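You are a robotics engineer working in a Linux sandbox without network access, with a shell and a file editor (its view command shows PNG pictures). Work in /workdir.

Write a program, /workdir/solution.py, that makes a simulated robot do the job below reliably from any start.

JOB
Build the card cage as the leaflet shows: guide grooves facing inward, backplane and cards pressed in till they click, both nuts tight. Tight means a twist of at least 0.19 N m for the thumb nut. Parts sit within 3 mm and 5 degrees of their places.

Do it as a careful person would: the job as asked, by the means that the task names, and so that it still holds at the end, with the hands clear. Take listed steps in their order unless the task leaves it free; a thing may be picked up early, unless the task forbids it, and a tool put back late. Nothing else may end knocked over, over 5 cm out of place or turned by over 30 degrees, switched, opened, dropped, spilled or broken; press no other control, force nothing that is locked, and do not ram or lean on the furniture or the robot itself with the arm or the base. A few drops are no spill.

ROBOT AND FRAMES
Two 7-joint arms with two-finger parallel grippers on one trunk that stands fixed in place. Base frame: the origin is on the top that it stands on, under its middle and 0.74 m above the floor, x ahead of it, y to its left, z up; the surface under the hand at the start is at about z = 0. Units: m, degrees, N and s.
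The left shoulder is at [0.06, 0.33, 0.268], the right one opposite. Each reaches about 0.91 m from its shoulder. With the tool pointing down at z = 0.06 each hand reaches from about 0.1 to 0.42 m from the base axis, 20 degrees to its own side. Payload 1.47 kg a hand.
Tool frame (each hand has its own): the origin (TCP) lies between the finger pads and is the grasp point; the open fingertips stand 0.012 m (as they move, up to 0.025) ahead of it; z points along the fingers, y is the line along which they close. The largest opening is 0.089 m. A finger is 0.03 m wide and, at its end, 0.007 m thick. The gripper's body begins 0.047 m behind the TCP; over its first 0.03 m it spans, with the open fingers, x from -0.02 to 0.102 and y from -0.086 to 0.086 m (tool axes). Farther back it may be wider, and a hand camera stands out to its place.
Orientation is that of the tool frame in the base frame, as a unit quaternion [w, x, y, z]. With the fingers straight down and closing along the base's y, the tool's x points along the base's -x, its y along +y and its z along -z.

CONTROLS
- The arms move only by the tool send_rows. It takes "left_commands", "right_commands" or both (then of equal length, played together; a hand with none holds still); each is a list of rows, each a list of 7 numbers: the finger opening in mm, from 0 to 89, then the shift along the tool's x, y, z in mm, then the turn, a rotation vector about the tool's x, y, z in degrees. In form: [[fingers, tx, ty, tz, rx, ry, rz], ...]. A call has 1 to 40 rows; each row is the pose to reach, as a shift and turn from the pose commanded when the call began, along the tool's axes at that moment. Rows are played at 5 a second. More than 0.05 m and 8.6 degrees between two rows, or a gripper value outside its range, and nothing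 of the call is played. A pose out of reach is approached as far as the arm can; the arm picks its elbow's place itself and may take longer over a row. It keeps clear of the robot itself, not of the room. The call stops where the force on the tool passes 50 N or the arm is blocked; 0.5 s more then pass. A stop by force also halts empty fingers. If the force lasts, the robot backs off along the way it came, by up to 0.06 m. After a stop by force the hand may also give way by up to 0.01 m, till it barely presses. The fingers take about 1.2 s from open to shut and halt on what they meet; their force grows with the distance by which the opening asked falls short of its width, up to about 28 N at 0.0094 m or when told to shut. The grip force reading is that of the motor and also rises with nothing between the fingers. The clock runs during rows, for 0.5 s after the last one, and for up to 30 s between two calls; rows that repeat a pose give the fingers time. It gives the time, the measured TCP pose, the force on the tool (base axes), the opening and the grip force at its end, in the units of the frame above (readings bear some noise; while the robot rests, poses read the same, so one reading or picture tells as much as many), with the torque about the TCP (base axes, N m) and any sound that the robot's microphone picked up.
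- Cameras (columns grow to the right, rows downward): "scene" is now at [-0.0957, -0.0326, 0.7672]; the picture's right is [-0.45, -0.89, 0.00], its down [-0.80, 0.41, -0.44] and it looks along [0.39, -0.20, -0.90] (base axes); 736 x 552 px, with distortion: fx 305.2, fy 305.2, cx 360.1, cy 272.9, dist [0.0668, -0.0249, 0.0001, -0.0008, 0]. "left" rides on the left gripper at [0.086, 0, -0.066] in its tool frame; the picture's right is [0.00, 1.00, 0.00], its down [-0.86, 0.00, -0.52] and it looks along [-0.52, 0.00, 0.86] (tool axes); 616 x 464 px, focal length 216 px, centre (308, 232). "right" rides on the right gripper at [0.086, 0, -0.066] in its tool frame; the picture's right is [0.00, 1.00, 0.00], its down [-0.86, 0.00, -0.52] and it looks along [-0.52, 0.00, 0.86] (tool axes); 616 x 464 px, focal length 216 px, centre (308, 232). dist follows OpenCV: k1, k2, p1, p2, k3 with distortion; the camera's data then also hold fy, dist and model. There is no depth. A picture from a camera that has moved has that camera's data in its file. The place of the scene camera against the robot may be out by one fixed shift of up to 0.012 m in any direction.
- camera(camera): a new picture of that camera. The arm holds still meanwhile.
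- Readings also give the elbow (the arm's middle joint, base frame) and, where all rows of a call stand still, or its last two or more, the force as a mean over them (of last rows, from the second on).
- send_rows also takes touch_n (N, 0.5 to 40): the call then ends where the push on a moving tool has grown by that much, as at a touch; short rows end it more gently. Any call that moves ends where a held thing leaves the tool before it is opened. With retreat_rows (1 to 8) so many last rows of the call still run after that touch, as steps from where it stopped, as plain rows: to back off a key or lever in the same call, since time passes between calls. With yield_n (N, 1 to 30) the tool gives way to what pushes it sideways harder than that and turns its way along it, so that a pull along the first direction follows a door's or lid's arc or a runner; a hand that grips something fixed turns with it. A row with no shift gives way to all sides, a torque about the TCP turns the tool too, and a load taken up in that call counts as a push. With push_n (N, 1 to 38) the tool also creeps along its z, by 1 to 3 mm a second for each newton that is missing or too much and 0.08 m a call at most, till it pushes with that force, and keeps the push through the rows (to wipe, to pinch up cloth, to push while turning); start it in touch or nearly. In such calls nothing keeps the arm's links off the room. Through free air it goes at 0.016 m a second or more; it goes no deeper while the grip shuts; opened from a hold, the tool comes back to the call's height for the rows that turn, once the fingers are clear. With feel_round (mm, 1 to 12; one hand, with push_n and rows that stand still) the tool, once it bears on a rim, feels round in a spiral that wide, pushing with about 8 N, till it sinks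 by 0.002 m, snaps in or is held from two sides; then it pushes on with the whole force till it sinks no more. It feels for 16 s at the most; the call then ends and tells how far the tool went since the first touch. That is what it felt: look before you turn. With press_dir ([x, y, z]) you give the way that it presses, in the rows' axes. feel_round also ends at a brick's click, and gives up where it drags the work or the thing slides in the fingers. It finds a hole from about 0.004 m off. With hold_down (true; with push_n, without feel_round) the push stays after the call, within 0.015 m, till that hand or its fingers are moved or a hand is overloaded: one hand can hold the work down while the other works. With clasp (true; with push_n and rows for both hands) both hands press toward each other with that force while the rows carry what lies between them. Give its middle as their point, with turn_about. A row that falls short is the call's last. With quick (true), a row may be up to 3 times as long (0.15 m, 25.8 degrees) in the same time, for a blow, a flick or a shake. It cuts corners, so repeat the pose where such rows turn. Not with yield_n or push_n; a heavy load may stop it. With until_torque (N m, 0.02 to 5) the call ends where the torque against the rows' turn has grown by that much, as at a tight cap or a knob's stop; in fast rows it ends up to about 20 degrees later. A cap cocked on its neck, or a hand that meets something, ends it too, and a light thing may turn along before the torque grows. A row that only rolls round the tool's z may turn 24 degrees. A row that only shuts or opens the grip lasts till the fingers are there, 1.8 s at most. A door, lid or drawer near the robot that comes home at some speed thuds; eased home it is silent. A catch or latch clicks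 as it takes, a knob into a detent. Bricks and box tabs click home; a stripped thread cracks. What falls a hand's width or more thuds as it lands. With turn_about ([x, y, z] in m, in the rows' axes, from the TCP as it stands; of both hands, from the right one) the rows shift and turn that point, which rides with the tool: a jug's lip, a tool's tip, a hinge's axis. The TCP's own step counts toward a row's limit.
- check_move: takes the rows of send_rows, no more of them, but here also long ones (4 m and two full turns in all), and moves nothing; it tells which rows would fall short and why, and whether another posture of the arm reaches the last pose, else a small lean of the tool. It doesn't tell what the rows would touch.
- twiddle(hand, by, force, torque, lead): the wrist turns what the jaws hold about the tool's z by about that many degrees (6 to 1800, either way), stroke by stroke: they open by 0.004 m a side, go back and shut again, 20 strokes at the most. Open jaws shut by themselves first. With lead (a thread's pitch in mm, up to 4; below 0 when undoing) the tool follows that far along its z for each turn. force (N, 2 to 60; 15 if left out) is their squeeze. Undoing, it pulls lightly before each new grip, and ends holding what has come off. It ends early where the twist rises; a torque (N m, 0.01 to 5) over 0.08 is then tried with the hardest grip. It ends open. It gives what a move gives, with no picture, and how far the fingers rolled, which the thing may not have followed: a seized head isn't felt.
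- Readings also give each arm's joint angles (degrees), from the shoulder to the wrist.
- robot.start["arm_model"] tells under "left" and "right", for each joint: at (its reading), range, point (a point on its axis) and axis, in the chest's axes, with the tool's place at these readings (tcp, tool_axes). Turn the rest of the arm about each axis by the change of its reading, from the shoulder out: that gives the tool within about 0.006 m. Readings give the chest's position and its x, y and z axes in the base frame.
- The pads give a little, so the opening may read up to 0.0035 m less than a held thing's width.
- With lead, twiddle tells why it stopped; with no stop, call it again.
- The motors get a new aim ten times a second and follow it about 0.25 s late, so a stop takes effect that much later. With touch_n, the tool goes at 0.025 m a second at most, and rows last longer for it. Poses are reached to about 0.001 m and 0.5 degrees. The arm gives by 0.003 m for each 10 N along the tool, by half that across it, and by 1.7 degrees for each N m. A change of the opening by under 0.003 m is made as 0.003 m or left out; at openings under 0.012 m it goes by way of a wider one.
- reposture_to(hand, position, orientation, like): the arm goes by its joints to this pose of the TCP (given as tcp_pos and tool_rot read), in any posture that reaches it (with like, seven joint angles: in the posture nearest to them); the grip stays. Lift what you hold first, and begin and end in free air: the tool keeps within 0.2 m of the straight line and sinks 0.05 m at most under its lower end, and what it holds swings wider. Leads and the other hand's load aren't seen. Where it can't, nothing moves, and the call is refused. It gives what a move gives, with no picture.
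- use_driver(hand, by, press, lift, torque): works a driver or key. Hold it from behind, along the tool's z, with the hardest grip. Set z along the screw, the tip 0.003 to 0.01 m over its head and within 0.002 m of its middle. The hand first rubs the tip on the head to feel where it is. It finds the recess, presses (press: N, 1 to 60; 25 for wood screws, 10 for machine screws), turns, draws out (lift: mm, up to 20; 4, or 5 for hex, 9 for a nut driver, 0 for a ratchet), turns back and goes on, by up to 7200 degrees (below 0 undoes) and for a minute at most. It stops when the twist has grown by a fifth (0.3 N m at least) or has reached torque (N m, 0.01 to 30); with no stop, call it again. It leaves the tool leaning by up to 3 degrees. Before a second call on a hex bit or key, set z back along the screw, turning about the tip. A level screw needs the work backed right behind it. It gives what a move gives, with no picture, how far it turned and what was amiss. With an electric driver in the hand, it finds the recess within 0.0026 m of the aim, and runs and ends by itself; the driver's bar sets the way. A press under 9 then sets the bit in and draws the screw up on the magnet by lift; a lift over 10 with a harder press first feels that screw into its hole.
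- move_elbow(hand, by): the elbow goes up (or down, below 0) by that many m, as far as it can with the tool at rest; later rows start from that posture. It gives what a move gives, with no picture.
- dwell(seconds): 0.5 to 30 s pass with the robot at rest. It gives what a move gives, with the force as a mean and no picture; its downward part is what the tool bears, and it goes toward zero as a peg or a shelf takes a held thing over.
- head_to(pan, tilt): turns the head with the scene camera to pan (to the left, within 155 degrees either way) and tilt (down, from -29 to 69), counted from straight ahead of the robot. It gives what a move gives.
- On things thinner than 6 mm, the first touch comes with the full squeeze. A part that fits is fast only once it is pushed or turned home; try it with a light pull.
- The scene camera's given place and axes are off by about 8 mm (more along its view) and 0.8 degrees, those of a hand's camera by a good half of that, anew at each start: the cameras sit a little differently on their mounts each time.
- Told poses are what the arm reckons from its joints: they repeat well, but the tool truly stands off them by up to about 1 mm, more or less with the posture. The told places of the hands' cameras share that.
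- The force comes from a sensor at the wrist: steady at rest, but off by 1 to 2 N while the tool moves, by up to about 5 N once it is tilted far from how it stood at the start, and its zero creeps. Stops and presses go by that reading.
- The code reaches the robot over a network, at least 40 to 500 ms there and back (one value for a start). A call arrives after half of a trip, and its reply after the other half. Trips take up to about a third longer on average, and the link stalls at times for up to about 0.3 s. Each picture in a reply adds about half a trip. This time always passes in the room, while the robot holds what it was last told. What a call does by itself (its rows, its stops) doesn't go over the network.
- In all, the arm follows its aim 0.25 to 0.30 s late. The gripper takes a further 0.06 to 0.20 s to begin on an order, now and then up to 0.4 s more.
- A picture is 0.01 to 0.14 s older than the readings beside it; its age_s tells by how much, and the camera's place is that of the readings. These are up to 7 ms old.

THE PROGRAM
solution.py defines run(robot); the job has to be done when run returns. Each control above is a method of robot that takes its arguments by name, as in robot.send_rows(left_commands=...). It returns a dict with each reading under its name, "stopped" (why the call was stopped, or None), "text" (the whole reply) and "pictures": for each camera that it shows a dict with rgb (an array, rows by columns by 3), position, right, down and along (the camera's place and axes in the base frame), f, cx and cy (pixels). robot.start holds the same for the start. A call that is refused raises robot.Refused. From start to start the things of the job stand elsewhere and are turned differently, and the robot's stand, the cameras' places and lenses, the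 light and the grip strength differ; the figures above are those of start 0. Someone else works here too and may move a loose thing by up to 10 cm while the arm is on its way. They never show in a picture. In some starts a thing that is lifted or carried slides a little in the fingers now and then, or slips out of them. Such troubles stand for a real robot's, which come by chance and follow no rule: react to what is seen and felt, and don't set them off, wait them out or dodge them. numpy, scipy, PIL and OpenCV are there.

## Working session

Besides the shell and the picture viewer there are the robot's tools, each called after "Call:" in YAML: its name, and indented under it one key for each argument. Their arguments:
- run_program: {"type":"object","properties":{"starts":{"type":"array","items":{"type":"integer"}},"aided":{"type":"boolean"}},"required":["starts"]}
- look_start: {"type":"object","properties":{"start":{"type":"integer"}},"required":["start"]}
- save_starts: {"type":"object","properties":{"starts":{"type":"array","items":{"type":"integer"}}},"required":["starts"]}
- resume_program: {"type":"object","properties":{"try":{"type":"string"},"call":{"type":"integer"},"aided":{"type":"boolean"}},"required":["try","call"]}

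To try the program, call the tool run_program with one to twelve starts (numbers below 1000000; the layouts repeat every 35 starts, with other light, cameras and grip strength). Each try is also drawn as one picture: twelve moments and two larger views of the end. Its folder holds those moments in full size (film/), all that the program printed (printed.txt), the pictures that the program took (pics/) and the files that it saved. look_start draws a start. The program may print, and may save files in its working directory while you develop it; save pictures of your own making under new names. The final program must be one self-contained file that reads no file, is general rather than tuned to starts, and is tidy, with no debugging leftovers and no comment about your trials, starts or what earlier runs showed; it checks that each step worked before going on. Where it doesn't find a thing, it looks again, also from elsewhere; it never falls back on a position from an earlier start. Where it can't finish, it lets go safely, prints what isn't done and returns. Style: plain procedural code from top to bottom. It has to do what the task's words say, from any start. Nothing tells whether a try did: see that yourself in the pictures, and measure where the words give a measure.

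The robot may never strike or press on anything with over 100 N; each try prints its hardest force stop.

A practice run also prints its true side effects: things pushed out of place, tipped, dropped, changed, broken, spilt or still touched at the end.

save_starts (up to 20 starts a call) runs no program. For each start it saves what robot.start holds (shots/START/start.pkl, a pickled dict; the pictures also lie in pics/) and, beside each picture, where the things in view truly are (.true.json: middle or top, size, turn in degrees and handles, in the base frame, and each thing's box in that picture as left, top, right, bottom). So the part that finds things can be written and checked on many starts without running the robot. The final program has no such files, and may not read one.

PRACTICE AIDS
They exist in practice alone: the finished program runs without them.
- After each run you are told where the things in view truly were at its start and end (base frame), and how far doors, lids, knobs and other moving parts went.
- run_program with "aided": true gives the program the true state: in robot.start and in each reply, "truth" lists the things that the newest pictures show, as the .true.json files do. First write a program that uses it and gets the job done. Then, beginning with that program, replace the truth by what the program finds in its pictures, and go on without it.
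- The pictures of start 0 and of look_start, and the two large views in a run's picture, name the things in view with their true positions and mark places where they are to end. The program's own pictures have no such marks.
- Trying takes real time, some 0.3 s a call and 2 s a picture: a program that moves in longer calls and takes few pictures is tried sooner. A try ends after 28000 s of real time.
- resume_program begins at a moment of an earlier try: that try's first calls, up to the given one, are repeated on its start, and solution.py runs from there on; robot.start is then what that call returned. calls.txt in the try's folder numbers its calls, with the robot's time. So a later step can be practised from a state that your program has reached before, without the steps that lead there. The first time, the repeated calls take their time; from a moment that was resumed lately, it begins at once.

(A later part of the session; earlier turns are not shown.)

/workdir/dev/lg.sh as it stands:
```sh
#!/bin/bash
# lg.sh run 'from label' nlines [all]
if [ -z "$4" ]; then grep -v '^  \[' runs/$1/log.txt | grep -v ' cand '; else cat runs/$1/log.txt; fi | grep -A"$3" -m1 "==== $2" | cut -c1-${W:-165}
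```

```bash
cd /workdir && W=200 dev/lg.sh 037_start98 'red card' 110
```

```text
==== red card at call 235
PLAN red card left 8 [  0.     0.   108.5  127.28 127.28  -0.  ] (452.6, -50.7) (295.6, -18.2) 
   refit rack 0.75 [ 1.76 -1.2  -1.13 -0.13 -0.24  0.  ] 
   refit cage 0.7 [-0.39 -0.65  0.08  0.   -0.    0.11] TRUE-EST [0.2 0.2 0.5] yaw 0.3 tilt 0
   SLID red card 0.25 38 [ 0.07 -4.65  0.  ] TRUE-EST [-0.6 -1.2 -0.4] yaw 0.4 tilt 1
   load TRUE-EST [-0.6 -1.2 -0.4] yaw 0.4 tilt 1
   refit cage 0.74 [ 0.01 -0.26  0.07 -0.    0.   -0.01] TRUE-EST [0.2 0.5 0.4] yaw 0.3 tilt 0
   SLID red card 0.26 38 [ 0.1  -4.61  0.  ] TRUE-EST [-0.2 -1.1 -1.3] yaw 0.4 tilt 1
   load TRUE-EST [-0.2 -1.1 -1.3] yaw 0.4 tilt 1
   let in red card (0.0, 0.0) [-0.82  1.15 66.04 -2.31  0.23 -0.1 ]
   refit cage 0.77 [ 0.03  0.12 -0.06  0.   -0.    0.02] TRUE-EST [0.2 0.4 0.5] yaw 0.3 tilt 0
   SLID red card 0.24 38 [ 0.26 -3.92 -0.  ] TRUE-EST [ 0.3 -1.7 -1.7] yaw 0.4 tilt 2
   load TRUE-EST [ 0.3 -1.7 -1.7] yaw 0.4 tilt 2
   let in red card (0.0, 0.0) [-0.06  0.89 65.85 -3.05 -0.14 -0.29]
   refit cage 0.75 [-0.05 -0.12 -0.11 -0.    0.   -0.03] TRUE-EST [0.2 0.5 0.6] yaw 0.3 tilt 0
   SLID red card 0.23 38 [ 0.28 -3.89 -0.  ] TRUE-EST [ 0.3 -1.8 -1.1] yaw 0.1 tilt 1
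   load TRUE-EST [ 0.3 -1.8 -1.1] yaw 0.1 tilt 1
   let in red card (0.0, 1.0) [-1.68  1.2  66.43 -2.29  0.38 -0.01]
   refit cage 0.73 [-0.15  0.07  0.11 -0.   -0.    0.03] TRUE-EST [0.4 0.4 0.5] yaw 0.3 tilt 0
   SLID red card 0.25 38 [ 0.42 -3.27 -0.01] TRUE-EST [ 0.6 -2.5 -2.3] yaw 0.3 tilt 2
   load TRUE-EST [ 0.6 -2.5 -2.3] yaw 0.3 tilt 2
   let in red card (0.0, -1.0) [ 0.63  1.28 65.98 -2.99 -0.24 -0.05]
   refit cage 0.76 [ 0.16  0.01 -0.14  0.    0.   -0.01] TRUE-EST [0.2 0.4 0.6] yaw 0.3 tilt 0
   SLID red card 0.25 38 [ 0.44 -3.24 -0.01] TRUE-EST [-0.1 -1.8 -2. ] yaw 0.3 tilt 1
   load TRUE-EST [-0.1 -1.8 -2. ] yaw 0.3 tilt 1
   let in red card (1.0, 0.0) [-1.3   1.16 66.48 -2.11  0.49 -0.03]
   refit cage 0.75 [-0.09  0.2   0.12  0.    0.   -0.03] TRUE-EST [0.3 0.2 0.5] yaw 0.3 tilt 0
   SLID red card 0.24 38 [ 0.43 -2.93 -0.01] TRUE-EST [-0.  -2.7 -2.3] yaw 0.4 tilt 2
   load TRUE-EST [-0.  -2.7 -2.3] yaw 0.4 tilt 2
   let in red card (-1.0, 0.0) [-0.97  1.77 66.28 -2.33  0.21 -0.26]
   refit cage 0.74 [ 0.39 -0.23 -0.16 -0.   -0.    0.02] TRUE-EST [-0.1  0.5  0.6] yaw 0.3 tilt 0
   SLID red card 0.26 38 [ 0.46 -2.87 -0.01] TRUE-EST [ 0.3 -2.2 -1.8] yaw 0.0 tilt 2
   load TRUE-EST [ 0.3 -2.2 -1.8] yaw 0.0 tilt 2
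   let in red card (1.3, 1.3) [-1.29  1.48 66.28 -2.14  0.34  0.3 ]
   refit cage 0.74 [-0.51  0.05  0.16 -0.   -0.    0.  ] TRUE-EST [0.4 0.4 0.5] yaw 0.3 tilt 0
   SLID red card 0.27 28 [-0.42 -2.79  0.  ] TRUE-EST [ 0.7 -2.2 -2. ] yaw 0.3 tilt 3
   load TRUE-EST [ 0.7 -2.2 -2. ] yaw 0.3 tilt 3
   let in red card (-1.3, -1.3) [-1.49  0.59 65.98 -2.7   0.36 -0.13]
   refit cage 0.73 [ 0.05 -0.11  0.03 -0.    0.    0.  ] TRUE-EST [0.4 0.5 0.5] yaw 0.3 tilt 0
   SLID red card 0.26 28 [-0.41 -2.78  0.  ] TRUE-EST [ 0.9 -1.8 -2.8] yaw 0.5 tilt 3
   load TRUE-EST [ 0.9 -1.8 -2.8] yaw 0.5 tilt 3
   let in red card (1.3, -1.3) [ 0.42  1.33 65.47 -2.85 -0.02 -0.29]
   refit cage 0.74 [-0.04  0.19 -0.16  0.   -0.   -0.  ] TRUE-EST [0.4 0.3 0.6] yaw 0.3 tilt 0
   SLID red card 0.25 28 [-0.39 -2.76  0.  ] TRUE-EST [ 0.4 -2.1 -1.9] yaw 0.1 tilt 2
   load TRUE-EST [ 0.4 -2.1 -1.9] yaw 0.1 tilt 2
   let in red card (-1.3, 1.3) [-0.88  1.45 65.99 -2.06  0.24  0.13]
TROUBLE red card the red card does not go in 
   refit cage 0.73 [-0.02  0.11  0.07 -0.    0.    0.03] TRUE-EST [0.5 0.2 0.5] yaw 0.3 tilt 0
   SLID red card 0.17 38 [ 0.01 -5.16  0.  ] TRUE-EST [ 0.7 -3.2  0.6] yaw 0.2 tilt 3
   SLID red card 0.29 17 [-0.03 -4.82 -2.82] TRUE-EST [ 0.8 -1.1  0.1] yaw 0.2 tilt 3
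   load TRUE-EST [ 0.8 -1.1  0.1] yaw 0.2 tilt 3
   refit cage 0.75 [ 0.08 -0.02  0.    0.   -0.   -0.03] TRUE-EST [0.4 0.2 0.5] yaw 0.3 tilt 0
   SLID red card 0.19 38 [ 0.19 -5.29  0.  ] TRUE-EST [ 0.6 -2.9 -0. ] yaw 0.2 tilt 1
   load TRUE-EST [ 0.6 -2.9 -0. ] yaw 0.2 tilt 1
   let in red card (0.0, 0.0) [ 0.37  0.88 64.7  -0.82 -0.16  0.03]
   refit cage 0.77 [ 0.11 -0.24  0.    0.    0.   -0.01] TRUE-EST [0.3 0.5 0.5] yaw 0.3 tilt 0
   SLID red card 0.18 38 [ 0.08 -5.15  0.  ] TRUE-EST [ 0.3 -2.5  0.6] yaw 0.2 tilt 3
   SLID red card 0.34 17 [ 0.16 -4.27 -2.45] TRUE-EST [ 0.4 -0.7 -0.4] yaw 0.2 tilt 3
   load TRUE-EST [ 0.4 -0.7 -0.4] yaw 0.2 tilt 3
   let in red card (0.0, 0.0) [-0.86  1.37  3.26  0.63  0.43 -0.1 ]
   press 10 [-1.5   1.7   3.15  0.54  0.36 -0.1 ]
   press 18 [-2.2   2.09  2.95  0.54  0.36 -0.1 ]
   press 24 [-1.71  1.56  1.95  0.38  0.39 -0.1 ]
   refit cage 0.74 [-0.08 -0.13  0.36  0.    0.    0.05] TRUE-EST [0.3 0.6 0.2] yaw 0.3 tilt 0
==== green card at call 316
PLAN green card left 3 [  0.     0.   108.5  127.28 127.28  -0.  ] (388.8, -42.8) (265.7, -23.5) 
   refit rack 0.76 [ 0.17  0.09 -0.41  0.    0.   -0.09] 
   refit cage 0.72 [-0.27  0.27 -0.05 -0.   -0.    0.02] TRUE-EST [0.6 0.3 0.2] yaw 0.2 tilt 0
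   load TRUE-EST [-0.1 -0.9  0.5] yaw 0.2 tilt 0
   refit cage 0.72 [ 0.14 -0.19 -0.04 -0.    0.   -0.01] TRUE-EST [0.5 0.5 0.3] yaw 0.2 tilt 0
   load TRUE-EST [ 0.6 -1.1  0.8] yaw 0.1 tilt 0
   let in green card (0.0, 0.0) [-0.08  0.53  1.94  0.1   0.03  0.16]
   press 10 [-0.41  1.05  1.84  0.07 -0.13  0.16]
   press 18 [-0.95  1.59  1.34  0.07 -0.13  0.16]
   press 24 [-0.41  1.12  0.54  0.04  0.13  0.16]
   refit cage 0.73 [ 0.02  0.16  0.17 -0.    0.    0.01] TRUE-EST [0.4 0.3 0.1] yaw 0.2 tilt 0
==== blue card at call 337
PLAN blue card left 6 [  0.     0.   108.5  127.28 127.28  -0.  ] (488.2, -54.3) (239.5, -30.3) 
   refit rack 0.8 [ 0.2   0.26  0.3  -0.   -0.    0.1 ] 
   refit cage 0.71 [-0.01  0.23  0.53  0.   -0.   -0.08] TRUE-EST [ 0.5  0.1 -0.4] yaw 0.3 tilt 0
   load TRUE-EST [-0.  -0.2 -0.1] yaw 0.1 tilt 0
   refit cage 0.72 [-0.03 -0.33 -0.24 -0.    0.    0.04] TRUE-EST [ 0.5  0.5 -0.2] yaw 0.3 tilt 0
   load TRUE-EST [ 0.4 -0.9 -0.1] yaw 0.0 tilt 0
   let in blue card (0.0, 0.0) [-0.11  0.24  1.61 -0.06  0.09  0.04]
   press 10 [-0.32  0.38  1.61 -0.25 -0.03  0.04]
   press 18 [-0.63  0.94  1.41 -0.25 -0.03  0.04]
   press 24 [-0.34  0.6   0.61 -0.25 -0.03  0.04]
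   refit cage 0.69 [ 0.04 -0.02  0.34  0.    0.   -0.03] TRUE-EST [ 0.4  0.5 -0.5] yaw 0.3 tilt 0
==== yellow card at call 358
PLAN yellow card left 8 [  0.     0.   108.5  127.28 127.28  -0.  ] (420.4, -47.2) (217.0, -38.7) 
   refit rack 0.8 [-0.42 -0.29 -0.63  0.    0.    0.01] 
   refit cage 0.65 [ 0.13  0.3   0.2   0.    0.   -0.01] TRUE-EST [ 0.3  0.2 -0.7] yaw 0.3 tilt 0
   load TRUE-EST [ 0.4 -0.6  0.8] yaw 0.2 tilt 0
   refit cage 0.65 [ 0.05  0.27 -0.21 -0.   -0.   -0.02] TRUE-EST [ 0.3 -0.1 -0.5] yaw 0.3 tilt 0
   load TRUE-EST [ 0.  -0.8  1.1] yaw 0.1 tilt 0
   let in yellow card (0.0, 0.0) [-0.21 -0.04  0.81 -0.01  0.09 -0.06]
   press 10 [-0.35  0.21  0.71 -0.11  0.03 -0.06]
   press 18 [-0.88  0.63  0.51 -0.26  0.06 -0.06]
   press 24 [-0.27  0.29 -0.39  0.05 -0.   -0.16]
   refit cage 0.66 [ 0.08 -0.3  -0.05  0.    0.   -0.01] TRUE-EST [ 0.2  0.2 -0.5] yaw 0.3 tilt 0
==== bar at call 379
PLAN bar left 5 [  0.     0.    28.45 127.28 127.28  -0.  ] (561.7, -68.9) (275.4, -30.9) 
   refit bar 0.96 [ 1.46 -1.48  0.22 -0.07  0.1  -0.05] TRUE-EST [ 0.3 -0.4  0.7] yaw -179.5 tilt 0
   refit bar 0.96 [ 0.04 -0.41 -0.18 -0.   -0.    0.03] TRUE-EST [ 0.3 -0.   0.9] yaw -179.6 tilt 0
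   refit cage 0.67 [ 0.01  0.25 -0.13 -0.   -0.    0.07] TRUE-EST [ 0.2 -0.  -0.4] yaw 0.3 tilt 0
   load TRUE-EST [-0.4  0.3  1.2] yaw -179.7 tilt 0
   refit cage 0.69 [-0.04 -0.06  0.05 -0.   -0.   -0.01] TRUE-EST [ 0.2  0.  -0.4] yaw 0.3 tilt 0
   load TRUE-EST [ 0.1 -0.3  0.9] yaw -179.7 tilt 0
   let in bar (0.0, 0.0) [-0.13 -0.17 13.14  0.03  0.13 -0.04]
   refit cage 0.61 [-0.01  0.09  0.17 -0.    0.    0.01] TRUE-EST [ 0.2 -0.1 -0.6] yaw 0.3 tilt 0
==== first nut at call 396
```

```bash
cd /workdir && grep -n '====' runs/037_start103/log.txt | tail -8; W=200 dev/lg.sh 037_start103 'bar at' 130
```

```text
290:==== guide 8 at call 179
320:==== red card at call 198
353:==== green card at call 219
386:==== blue card at call 240
419:==== yellow card at call 261
452:==== bar at call 282
682:==== first nut at call 423
729:==== second nut at call 454
==== bar at call 282
PLAN bar left 32 [  0.     4.68  32.61 110.4  110.4  -29.58] (542.7, -77.4) (301.9, -28.4) 
   refit bar 0.96 [-0.21 -0.14 -0.46 -0.06  0.12 -0.16] TRUE-EST [-0.2 -0.5  0.5] yaw -179.6 tilt 0
   refit bar 0.96 [ 0.17 -2.76 -1.04 -0.    0.   -0.03] TRUE-EST [-0.4  2.3  1.5] yaw -179.5 tilt 0
   refit cage 0.75 [ 0.29  0.2   0.37 -0.   -0.    0.17] TRUE-EST [ 0.1 -0.2 -0.4] yaw -0.0 tilt 0
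   load TRUE-EST [0.1 3.1 1.1] yaw 180.0 tilt 0
   refit cage 0.72 [-0.11 -0.1  -0.11  0.    0.    0.06] TRUE-EST [ 0.2 -0.1 -0.3] yaw -0.1 tilt 0
   load TRUE-EST [-0.5  2.5  1.8] yaw 179.9 tilt 0
   let in bar (0.0, 0.0) [ 0.69 -0.07 23.5  -0.27 -0.24 -0.07]
   refit cage 0.75 [ 0.11 -0.06  0.12  0.   -0.   -0.03] TRUE-EST [ 0.1 -0.1 -0.4] yaw -0.1 tilt 0
   SLID bar 0.19 4 [0.   0.56 0.01] TRUE-EST [0.4 2.8 0.8] yaw 179.9 tilt 1
   load TRUE-EST [0.4 2.8 0.8] yaw 179.9 tilt 1
   let in bar (0.0, 0.0) [-0.9  -0.07 24.11  0.05  0.21  0.04]
   refit cage 0.75 [-0.1  -0.09 -0.12 -0.   -0.   -0.01] TRUE-EST [ 0.2  0.  -0.3] yaw -0.0 tilt 0
   load TRUE-EST [-0.1  2.6  2.1] yaw 180.0 tilt 0
   let in bar (0.0, 1.0) [ 0.34  0.41 23.55  0.21  0.17  0.09]
   refit cage 0.73 [-0.09 -0.05  0.1  -0.    0.    0.02] TRUE-EST [ 0.3  0.1 -0.4] yaw -0.1 tilt 0
   load TRUE-EST [0.2 2.7 1.9] yaw 180.0 tilt 0
   let in bar (0.0, -1.0) [-0.01 -0.43 22.77  0.   -0.22  0.01]
   refit cage 0.74 [ 0.18  0.11 -0.04  0.   -0.    0.08] TRUE-EST [ 0.1 -0.  -0.4] yaw -0.1 tilt 0
   load TRUE-EST [0.  2.5 1.7] yaw 179.9 tilt 0
   let in bar (1.0, 0.0) [ 0.09 -0.06 23.51 -0.01  0.06 -0.04]
   refit cage 0.73 [ 0.02 -0.02 -0.04 -0.   -0.   -0.05] TRUE-EST [ 0.1 -0.  -0.3] yaw -0.1 tilt 0
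   load TRUE-EST [-0.1  2.3  1.8] yaw 179.9 tilt 0
   let in bar (-1.0, 0.0) [-0.36 -0.23 23.36 -0.01  0.06  0.01]
   refit cage 0.74 [-0.13  0.03 -0.15 -0.    0.   -0.02] TRUE-EST [ 0.2 -0.  -0.2] yaw -0.1 tilt 0
   load TRUE-EST [-0.1  2.2  1.9] yaw 179.9 tilt 0
   let in bar (1.3, 1.3) [-0.01 -0.11 23.51 -0.01  0.06  0.03]
   refit cage 0.73 [ 0.06 -0.11  0.3  -0.   -0.    0.  ] TRUE-EST [ 0.2  0.1 -0.5] yaw -0.1 tilt 0
   load TRUE-EST [0.3 2.7 1.8] yaw 180.0 tilt 0
   let in bar (-1.3, -1.3) [ 0.12 -0.32 23.01  0.05 -0.07 -0.05]
   refit cage 0.75 [-0.22  0.22  0.01  0.   -0.    0.01] TRUE-EST [ 0.4 -0.1 -0.5] yaw -0.1 tilt 0
   load TRUE-EST [0.1 2.3 1.4] yaw 180.0 tilt 0
   let in bar (1.3, -1.3) [-0.03  0.72 23.   -0.05 -0.12 -0.04]
   refit cage 0.74 [ 0.14 -0.14 -0.09  0.    0.   -0.  ] TRUE-EST [ 0.2 -0.  -0.4] yaw -0.1 tilt 0
   load TRUE-EST [0.2 2.6 1.6] yaw 180.0 tilt 0
   let in bar (-1.3, 1.3) [-0.4  -0.49 22.98  0.05 -0.07 -0.05]
TROUBLE bar the bar does not go in 
   refit cage 0.76 [ 0.21  0.13 -0.05  0.    0.    0.  ] TRUE-EST [ 0.  -0.1 -0.3] yaw -0.1 tilt 0
   load TRUE-EST [0.4 3.  2.4] yaw 180.0 tilt 0
   refit cage 0.72 [-0.26 -0.05  0.25 -0.   -0.   -0.02] TRUE-EST [ 0.3 -0.1 -0.6] yaw -0.1 tilt 0
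   load TRUE-EST [-0.1  2.   1.7] yaw 180.0 tilt 0
   let in bar (0.0, 0.0) [-0.05  0.29 22.87  0.05 -0.07 -0.03]
   refit cage 0.75 [ 0.13 -0.16 -0.08 -0.   -0.    0.03] TRUE-EST [ 0.2  0.1 -0.5] yaw -0.1 tilt 0
   load TRUE-EST [0.  2.7 2.5] yaw 180.0 tilt 0
   let in bar (0.0, 0.0) [-0.12  0.08 22.76  0.05 -0.07 -0.06]
   refit cage 0.72 [ 0.09  0.11 -0.19 -0.    0.   -0.02] TRUE-EST [ 0.1 -0.  -0.3] yaw -0.1 tilt 0
   load TRUE-EST [0.  2.8 2.7] yaw -180.0 tilt 0
   let in bar (0.0, 1.0) [-0.25 -0.14 22.86 -0.16  0.1   0.02]
   refit cage 0.73 [-0.28 -0.19  0.23  0.   -0.   -0.06] TRUE-EST [ 0.3  0.1 -0.5] yaw -0.0 tilt 0
   load TRUE-EST [-0.1  2.6  1.8] yaw -180.0 tilt 0
   let in bar (0.0, -1.0) [ 0.6  -0.93 21.94 -0.16  0.1   0.07]
   refit cage 0.71 [ 0.14  0.25 -0.19 -0.   -0.    0.07] TRUE-EST [ 0.2 -0.1 -0.3] yaw -0.1 tilt 0
   SLID bar 0.39 11 [-0.01  1.01  0.31] TRUE-EST [-0.1  3.2  1.1] yaw 180.0 tilt 1
   load TRUE-EST [-0.1  3.2  1.1] yaw 180.0 tilt 1
   let in bar (1.0, 0.0) [-0.34  0.97 23.76  0.15  0.1  -0.01]
   refit cage 0.73 [-0.03 -0.17  0.04 -0.    0.   -0.  ] TRUE-EST [ 0.2  0.1 -0.4] yaw -0.1 tilt 0
   load TRUE-EST [0.2 2.2 2.8] yaw -179.9 tilt 0
   let in bar (-1.0, 0.0) [-0.19 -1.5  21.88 -0.06 -0.41 -0.12]
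   refit cage 0.72 [ 0.08  0.1  -0.1   0.    0.   -0.02] TRUE-EST [ 0.2 -0.  -0.3] yaw -0.1 tilt 0
   load TRUE-EST [0.4 2.5 2.3] yaw -179.9 tilt 0
   let in bar (1.3, 1.3) [ 0.64  1.2  22.78  0.05  0.18 -0.1 ]
   refit cage 0.73 [ 0.02  0.09  0.17  0.    0.   -0.01] TRUE-EST [ 0.1 -0.1 -0.5] yaw -0.1 tilt 0
   load TRUE-EST [0.2 2.8 2.6] yaw -179.9 tilt 0
   let in bar (-1.3, -1.3) [-0.47 -0.11 22.2   0.05  0.18 -0.09]
   refit cage 0.73 [-0.26 -0.02 -0.07 -0.    0.    0.  ] TRUE-EST [ 0.4 -0.1 -0.4] yaw -0.1 tilt 0
   load TRUE-EST [-0.7  2.3  2.6] yaw 179.7 tilt 0
   let in bar (1.3, -1.3) [ 0.04  0.67 22.57  0.1  -0.1   0.24]
   refit cage 0.75 [ 0.14  0.1  -0.11  0.   -0.    0.02] TRUE-EST [ 0.2 -0.2 -0.3] yaw -0.1 tilt 0
   load TRUE-EST [-0.5  2.7  2.6] yaw 179.7 tilt 0
   let in bar (-1.3, 1.3) [ 0.49 -0.72 22.68  0.1  -0.1   0.22]
TROUBLE bar the bar does not go in 
   SLID bar 0.4 8 [-0.01  1.35  0.  ] TRUE-EST [-0.3  3.4  1.5] yaw -179.6 tilt 0
   load TRUE-EST [-0.3  3.4  1.5] yaw -179.6 tilt 0
PLAN bar left 33 [  0.    41.38  30.68 122.05 122.05 -10.68] (541.0, -77.6) (301.8, -28.4) 
   way round 2 0
   refit bar 0.91 [-0.02  1.89  1.07  0.   -0.    0.04] TRUE-EST [-0.3  0.4  0.5] yaw -179.6 tilt 0
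   refit bar 0.88 [-0.09 -0.88 -0.13  0.    0.    0.  ] TRUE-EST [-0.2  1.4  1.2] yaw -179.6 tilt 0
   refit cage 0.81 [-0.13 -0.16  0.29  0.    0.   -0.44] TRUE-EST [ 0.4 -0.  -0.6] yaw 0.4 tilt 0
   load TRUE-EST [-0.2  1.2  0.5] yaw 179.9 tilt 0
   refit cage 0.79 [ 0.38 -0.13 -0.12 -0.   -0.    0.28] TRUE-EST [-0.   0.1 -0.4] yaw 0.1 tilt 0
   SLID bar 0.24 14 [ 0.33 -1.55  0.  ] TRUE-EST [-0.1  0.9  2.3] yaw -179.9 tilt 0
   load TRUE-EST [-0.1  0.9  2.3] yaw -179.9 tilt 0
   let in bar (0.0, 0.0) [ 0.02  0.21 13.81  0.02  0.03 -0.03]
   refit cage 0.71 [-0.01  0.12  0.07 -0.    0.    0.04] TRUE-EST [ 0.  -0.  -0.5] yaw 0.0 tilt 0
==== first nut at call 423
PLAN first nut left 1 [  -0.     -0.     27.85 -127.28  127.28    0.  ] (378.4, -68.9) (397.2, -35.1) 
   refit first nut 1.0 [ 0.17 -0.23 -0.32  0.01  0.    0.03] TRUE-EST [-12.  205.3  -0. ] yaw 104.2 tilt 0
   refit first nut 0.97 [ 0.08  0.56 -0.16 -0.   -0.   -0.01] TRUE-EST [-12.1 204.7   0.2] yaw 104.2 tilt 0
   refit cage 0.72 [ 0.08 -0.11 -0.1   0.    0.   -0.02] TRUE-EST [-0.1  0.1 -0.4] yaw 0.1 tilt 0
   load TRUE-EST [ -84.3  292.  -149.9] yaw 69.2 tilt 0
   refit cage 0.68 [-0.16 -0.24 -0.06  0.   -0.   -0.03] TRUE-EST [ 0.1  0.3 -0.4] yaw 0.1 tilt 0
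   load TRUE-EST [ -85.   292.  -139.7] yaw 69.2 tilt 0
   let in first nut (0.0, 0.0) [ 0.11 -0.45  5.99 -0.04  0.09  0.01]
   refit cage 0.74 [-0.08  0.11  0.18  0.   -0.    0.01] TRUE-EST [ 0.2  0.2 -0.5] yaw 0.1 tilt 0
TWIST first nut left 2.666666666666695 (397.5, -35.1)
   refit cage 0.73 [-0.32  0.07 -0.34 -0.    0.    0.05] TRUE-EST [ 0.5  0.1 -0.2] yaw 0.0 tilt 0
   nut height 118.76049942342938
   nut height 115.55910775794105
   nut height 115.35944133720525
   refit cage 0.72 [ 0.42 -0.02  0.04 -0.   -0.   -0.01] TRUE-EST [ 0.1  0.2 -0.2] yaw 0.0 tilt 0
==== second nut at call 454
PLAN second nut right 29 [  0.     1.36  30.08 122.05 122.05 -10.68] (479.3, 87.2) (636.3, 71.1) 
   refit second nut 1.0 [-0.22  0.73  0.61  0.    0.01  0.03] TRUE-EST [-0.5 -0.7 -0. ] yaw -76.0 tilt 0
   refit second nut 0.91 [-0.05 -0.29 -0.09  0.   -0.   -0.03] TRUE-EST [-0.4 -0.4  0.1] yaw -75.9 tilt 0
   way round 2 0
   refit cage 0.75 [-1.28 -0.01 -0.06  0.   -0.    0.08] TRUE-EST [ 1.4  0.2 -0.2] yaw -0.1 tilt 0
   load TRUE-EST [-0.5  0.1  0.1] yaw -75.0 tilt 0
   refit cage 0.76 [ 0.77  0.23  0.69 -0.    0.    0.05] TRUE-EST [ 0.6 -0.1 -0.9] yaw -0.1 tilt 0
   load TRUE-EST [0.2 0.4 0.5] yaw -75.0 tilt 0
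   let in second nut (0.0, 0.0) [ 0.    0.3   5.15  0.04  0.11 -0.13]
   refit cage 0.74 [ 0.03  0.02 -0.15  0.   -0.    0.02] TRUE-EST [ 0.6 -0.1 -0.7] yaw -0.1 tilt 0
TWIST second nut right 10.889635247088735 (635.6, 71.1)
   refit cage 0.63 [ 0.29  0.31 -0.02 -0.    0.   -0.14] TRUE-EST [ 0.3 -0.4 -0.7] yaw 0.0 tilt 0
   nut height 118.26280886423503
   nut height 116.16342298800453
   refit cage 0.72 [-0.19 -0.22 -0.28  0.    0.    0.18] TRUE-EST [ 0.5 -0.2 -0.4] yaw -0.2 tilt 0
cpu 41.901202196
```

```bash
cd /workdir && cat src/i_know.py
```

```text
# ---------------------------------------------------------------- keeping track of things

SURE = 0.4  # the share of matched edges from which a thing counts as seen


def is_known(name):
    return where(name)[2, 3] > NOWHERE[2, 3] / 2


def is_near(A, B, shift, turn):
    change = twist(inv(A) @ B)
    return np.linalg.norm(change[:3]) < shift and np.linalg.norm(change[3:]) < turn


def name_cards(views):
    """Tells the cards in the rack apart by the colours of their handles."""
    corner = where('rack')[:2, 3] - 25 * CELL
    maps = colour_maps(views, [(colour, 99) for colour in COLOURS], corner, (51, 51), joined([]))
    handles = carry(where('rack'), [(x, y, 0) for x in RACK_SLOTS for y in (-10, 0, 10)])
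    i, j = np.rint((handles[:, :2] - corner) / CELL).astype(int).T
    for name, slot in zip(CARDS, linear_sum_assignment(-maps[:, j, i].reshape(4, 4, 3).sum(2))[1]):
        things[name]['pose'] = pose(RACK_SLOTS[slot], 0, 4)


def look_round(hand, distance, direction, rolls):
    views = []
    for roll in rolls:
        go(hand, upright(hand, distance, direction, HIGH, roll))
        views.append(look(hand))
    return [align(view) for view in views]


def look_over(T, rolls=(-120, 0, 120)):
    """Pictures from above a place, with the hand that is nearest to it."""
    hand = min(HANDS, key=lambda side: bearing(side, T)[0] + 100 * (side in state['parked']))
    distance, direction = bearing(hand, T)
    return look_round(hand, np.clip(distance, 250, 520), SIDE[hand] * max(SIDE[hand] * direction, -72), rolls)


def lookouts():
    """The places from above which all of the bench can be seen."""
    places = [where(name) for name in ('rack', 'holder', 'cage') if is_known(name)]
    return places + [upright(hand, 300, direction, 0) for hand in HANDS for direction in (0, -70 * SIDE[hand])]


def seek(names, views=()):
    """Looks down from above where the things were, and then elsewhere, till they are found."""
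    views = list(views)
    places = [where(name) for name in names if is_known(name)]
    for name in names:
        put(name, NOWHERE)
    for T in places + lookouts():
        views += look_over(T)
        if all([is_known(name) or find(name, views[-9:]) for name in names]):
            return views
    raise RuntimeError('not found: ' + ', '.join(name for name in names if not is_known(name)))


def survey():
    """Looks round with each hand, learns how its camera sits, and finds all the things."""
    list_things()
    views, state['mount'] = {}, {}
    for hand in HANDS[::-1]:
        views[hand] = look_round(hand, 300, -37 * SIDE[hand], range(-150, 151, 60))
        calibrate_roughly(views[hand])
    both = views['left'] + views['right']
    found = [name for name in ('rack', 'holder', 'cage', 'backplane') if find(name, both, least=0.3)]
    for hand in HANDS:
        calibrate(views[hand], found)
    for name in found:
        put(name, NOWHERE)
    missing = [name for name in ('rack', 'holder', 'cage', 'backplane', 'leaflet', 'bar', *NUTS) if not find(name, both)]
    _log('survey: missing', missing, 'mounts', [twist(inv(MOUNT) @ state['mount'][hand]) for hand in HANDS])
    missing = [name for name in missing if name != 'leaflet']
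    both = seek(missing, both) if missing else both
    name_cards(both)
    state['home'] = where('cage')[:3, 3]
    state['mat'] = colour_maps(both, [('mat', 1)], MAP_CORNER, MAP_SIZE, solids(things))[0]


def refit(name, view, shift):
    """Corrects the place of a thing that stands on the bench, known to about that shift; returns the match."""
    T = where(name)
    put(name, T if name == 'spot' else flat(T))
    match = fit([(name, view)], {name: (shift, shift, 0.8, 0, 0, 0.4 * shift)}, search=shift > 2)
    _log('   refit', name, round(match, 2), twist(inv(T) @ where(name)), _error(name))
    if match < SURE:
        put(name, T)
    return match


def refit_rider(name, view, spreads):
    """Corrects the pose of a part against the thing in which it stands; returns the match."""
    return fit([(name, view)], {name: spreads}, search=max(spreads) > 2)


def support(views, T, samples):
    """How strongly the pictures show an edge at each sample."""
    traces = [trace(view, T, samples, 3) for view in views]
    return np.mean([(weight * np.exp(-0.5 * (offset / 1.2) ** 2)).max(1) for weight, offset, _, _ in traces], 0)


def refit_slide(name, views, pivot, guesses):
    """Tries whether the part has slid upright and tipped about the pivot's x, by about these (mm, degrees).

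    Only a change that the pictures clearly bear out is taken.
    """
    start = best = where(name)
    base, samples = things[name]['base'], visible_edges(name, views[0])
    if len(samples[0]) == 0:
        return
    slope = trace(views[0], start, samples, 1)[2]
    for slide, tip in guesses:
        things['pivot'] = {'shape': shape([], []), 'pose': pivot, 'base': None}
        put(name, start, 'pivot')
        fit([('pivot', view) for view in views], {'pivot': (0.1, 0.3, slide, tip + 0.05, 0.05, 0.05)})
        telling = abs(slope @ twist(inv(best) @ where(name))) > 2
        gain = (support(views, where(name), samples) - support(views, best, samples))[telling].sum() / (telling.sum() + 8)
        risen = base in HANDS and where('pivot')[2, 3] > pivot[2, 3] + 1
        if gain > (0.22 if tip else 0.17) + 0.15 * risen:
            best = where(name)
            _log('   SLID', name, round(gain, 2), telling.sum(), twist(inv(pivot) @ where('pivot'))[1:4], _error(name))
    put(name, best, base)
    del things['pivot']


def refit_load(hand, view, earlier=()):
    """Looks whether the part has slid down or tipped between the pads since it was gripped.

    Earlier pictures, which show it against another background, help to tell its edges from others.
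    """
    name, T = load_of(hand), where(hand)
    views = [view] + [{**other, 'tool': view['tool']} for other in earlier]
    pads = pose(*carry(T, (0, 0, fingertip(gap_of(hand)) - 8)), rz=np.degrees(np.arctan2(T[1, 1], T[0, 1])))
    things[name]['pose'] = things[name]['gripped']
    refit_slide(name, views, pads, ((3, 0), (8, 0), (3, 3), (8, 8)))
    _log('   load', _error(name))


def is_in_place(name, view):
    """Looks whether a loose thing still lies where it was; if it does not, finds where it has gone."""
    T, match = where(name), refit(name, view, 4)
    if match < 0.55 or name == 'bar':
        if not find(name, [view], T[:2, 3], (130, 130), least=max(match, 0.5)) and match < SURE:
            rise(view['hand'])
            seek([name])
            return False
    step = things[name]['symmetry']
    put(name, where(name) @ pose(rz=step * round(wrap(yaw_of(T) - yaw_of(where(name))) / step)))
    return is_near(T, where(name), 10, 6)


def rests(name):
    """How a part may come to rest on a spot: the spots of colour, and the poses that show them."""
    colours = things[name]['shape']['colours']
    ways = [(colours, [pose(rz=turn) for turn in range(0, 180, 30 if name in GUIDES else 180)])]
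    if name in GUIDES:
        ways.append(([spots('white', 14, range(-36, 37, 12), (-2, 2)), surround(116, 40, 'not white')],
                     [pose(-44, 0, z, ry=90) @ pose(rz=turn) for z, turn in ((7, 0), (6, -90))]))
    if name == 'bar':
        ways = [(colours, [pose(), pose(-6, 0, 8, ry=90)])]
    if name in NUTS:
        ways = [(colours, [pose(), upturn(name)]),
                ([spots('yellow', 17, (-3, 3), (-5, 5)), surround(50, 56)],
                 [pose(z=12.5, rz=turn) @ pose(-9, ry=90) @ pose(rz=90) for turn in range(0, 360, 15)])]
    if name in CARDS:
        ways = [([spots('not mat', 8, (-33, 24), (-44, -34, 34, 44)), spots('vivid', 16, (40, 44), (-10, 0, 10)),
                  spots('mat', 8, (-48, 44), (-48, -40, 40, 48)), surround(124, 130)],
                 [pose(z=z, ry=tilt) @ pose(z=-48.5, rz=turn) for z, tilt, turn in ((8.7, 88, 0), (6.2, 83, 180))])]
    return ways


def fit_rest(name, views, T, poses):
    """Leaves the part on the spot near T, in that of the poses which the views bear out best; returns the match.

    The spot is flat on the mat unless the part clearly rests on something.
    """
    results = []
    for rest in poses:
        for start, loose in ((flat(T), 0), (moved(T, (0, 0, max(7 - T[2, 3], 0))), 1)):
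            put('spot', start)
            things[name].update(base='spot', pose=rest)
            pairs = [('spot', view) for view in clearest('spot', views, 4)]
            fit(pairs, {'spot': (5, 5, 7 * loose, 2 * loose, 5 * loose, 5)})
            match = fit(pairs, {'spot': (1, 1, 0.7 + loose, 0.3 + loose, 0.3 + loose, 1)})
            results.append((match - 0.08 * loose + 0.05 * min(where('spot')[2, 3] + 1.5, 0), where('spot'), rest))
    _log('   rest', name, np.array([result[0] for result in results]), twist(T)[[0, 1, 5]])
    match, things['spot']['pose'], things[name]['pose'] = max(results, key=lambda result: result[0])
    return match


def find_groove(name, views):
    """Of the poses in which a guide fills the same room, takes that whose groove shows best in the views."""
    def evidence(T):
        things[name]['pose'] = T
        seen = [(view, visible_edges(name, view)) for view in views]
        return sum((support([view], where(name), samples) - 0.2).sum() for view, samples in seen if len(samples[0]))

    whole = things[name]['shape']
    choices = [things[name]['pose'] @ end @ pose(rz=turn) for end in (pose(), upturn(name)) for turn in (0, 180)]
    things[name]['shape'] = groove_shape()
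    _log('   groove', np.array([evidence(T) for T in choices]))
    things[name].update(pose=max(choices, key=evidence), shape=whole)


def top_of(name):
    return carry(where(name), things[name]['shape']['boxes'].reshape(-1, 3))[:, 2].max()


def look_closely(name):
    """Pictures of a part on its spot from as low as a hand gets, from up to four sides."""
    room, poses = obstacles(name), {hand: [] for hand in HANDS}
    for hand in HANDS:
        for heading in range(0, 360, 90):
            side = flat(where('spot')) @ pose(rz=heading)
            heights = [side @ downward(-30, 0, top_of(name) + z, 0) for z in (35, 70, 110, 150)]
            poses[hand] += [T for T in heights if strain(hand, T, 70, room) < np.inf
                            and bearing(hand, T)[0] > 250 - T[2, 3] / 2][:1]
    hand, views = max(HANDS, key=lambda side: len(poses[side]) - 0.5 * (side in state['parked'])), []
    for T in poses[hand]:
        go(hand, raised(T, hand_blocks(70)))
        move(hand, T, gap=70, rests=2)
        views.append(look(hand))
        rise(hand)
    return views


def search(name, near):
    """Looks for a fallen part near a place and then all over the bench, and finds out how it rests."""
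    for rider in family('spot')[1:]:
        put(rider, where(rider))
    views, ground = [], ['holder'] * (name in GUIDES + NUTS)
    for place, reach in [(near, 160)] + [(T, 400) for T in [near] + lookouts()]:
        put(name, NOWHERE)
        views += look_over(place, (-120, 0, 120) if reach < 400 else (-60, 60, 150))
        finds = []
        for things['spot']['shape']['colours'], poses in rests(name):
            for colour_match, T in likely_places('spot', views[-6:], place[:2, 3], (reach, reach), ground):
                match = fit_rest(name, views[-6:], T, poses[:3])
                if match > 0.4 and not overlap(solids([name]), solids(set(things) - {name, *ground}), -4):
                    finds.append((colour_match + match, where('spot'), things[name]['pose']))
        if finds:
            _, T, rest = max(finds, key=lambda one: one[0])
            put('spot', T)
            things[name].update(base='spot', pose=rest)
            close = look_closely(name) or views[-3:]
            if fit_rest(name, close, T, [rest for _, poses in rests(name) for rest in poses]) > 0.55:
                if name in GUIDES:
                    find_groove(name, close)
                for view in (views[-3:] + close) * (name == 'bar'):
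                    refit_slide(name, [view], where(name) @ pose(rx=90), ((3, 0), (8, 0), (16, 0)))
                _log('FOUND', name, twist(where(name)), _error(name))
                return
    put(name, NOWHERE)
    raise RuntimeError(f'the {name} is not found')


def locate(name, places, near):
    """Finds a part that has got away: at one of the places (base, pose), or else on the mat."""
    for base, T in places:
        put(name, NOWHERE)
        views = look_over(where(base) @ T)
        for view in views:
            refit(base, view, 3)
        results = []
        for spreads in ((1, 1, 1, 1, 1, 1), (2, 3, 4, 3, 2, 2), (3, 5, 10, 6, 3, 3)):
            things[name].update(base=base, pose=T)
            results.append((fit([(name, view) for view in views], {name: spreads}), things[name]['pose']))
            _log('   locate', name, base, round(results[-1][0], 2), twist(inv(T) @ things[name]['pose']), _error(name))
        match, things[name]['pose'] = max(results, key=lambda result: result[0] + 0.05 * (result is results[0]))
        if match > 0.5:
            return
    search(name, near)
```

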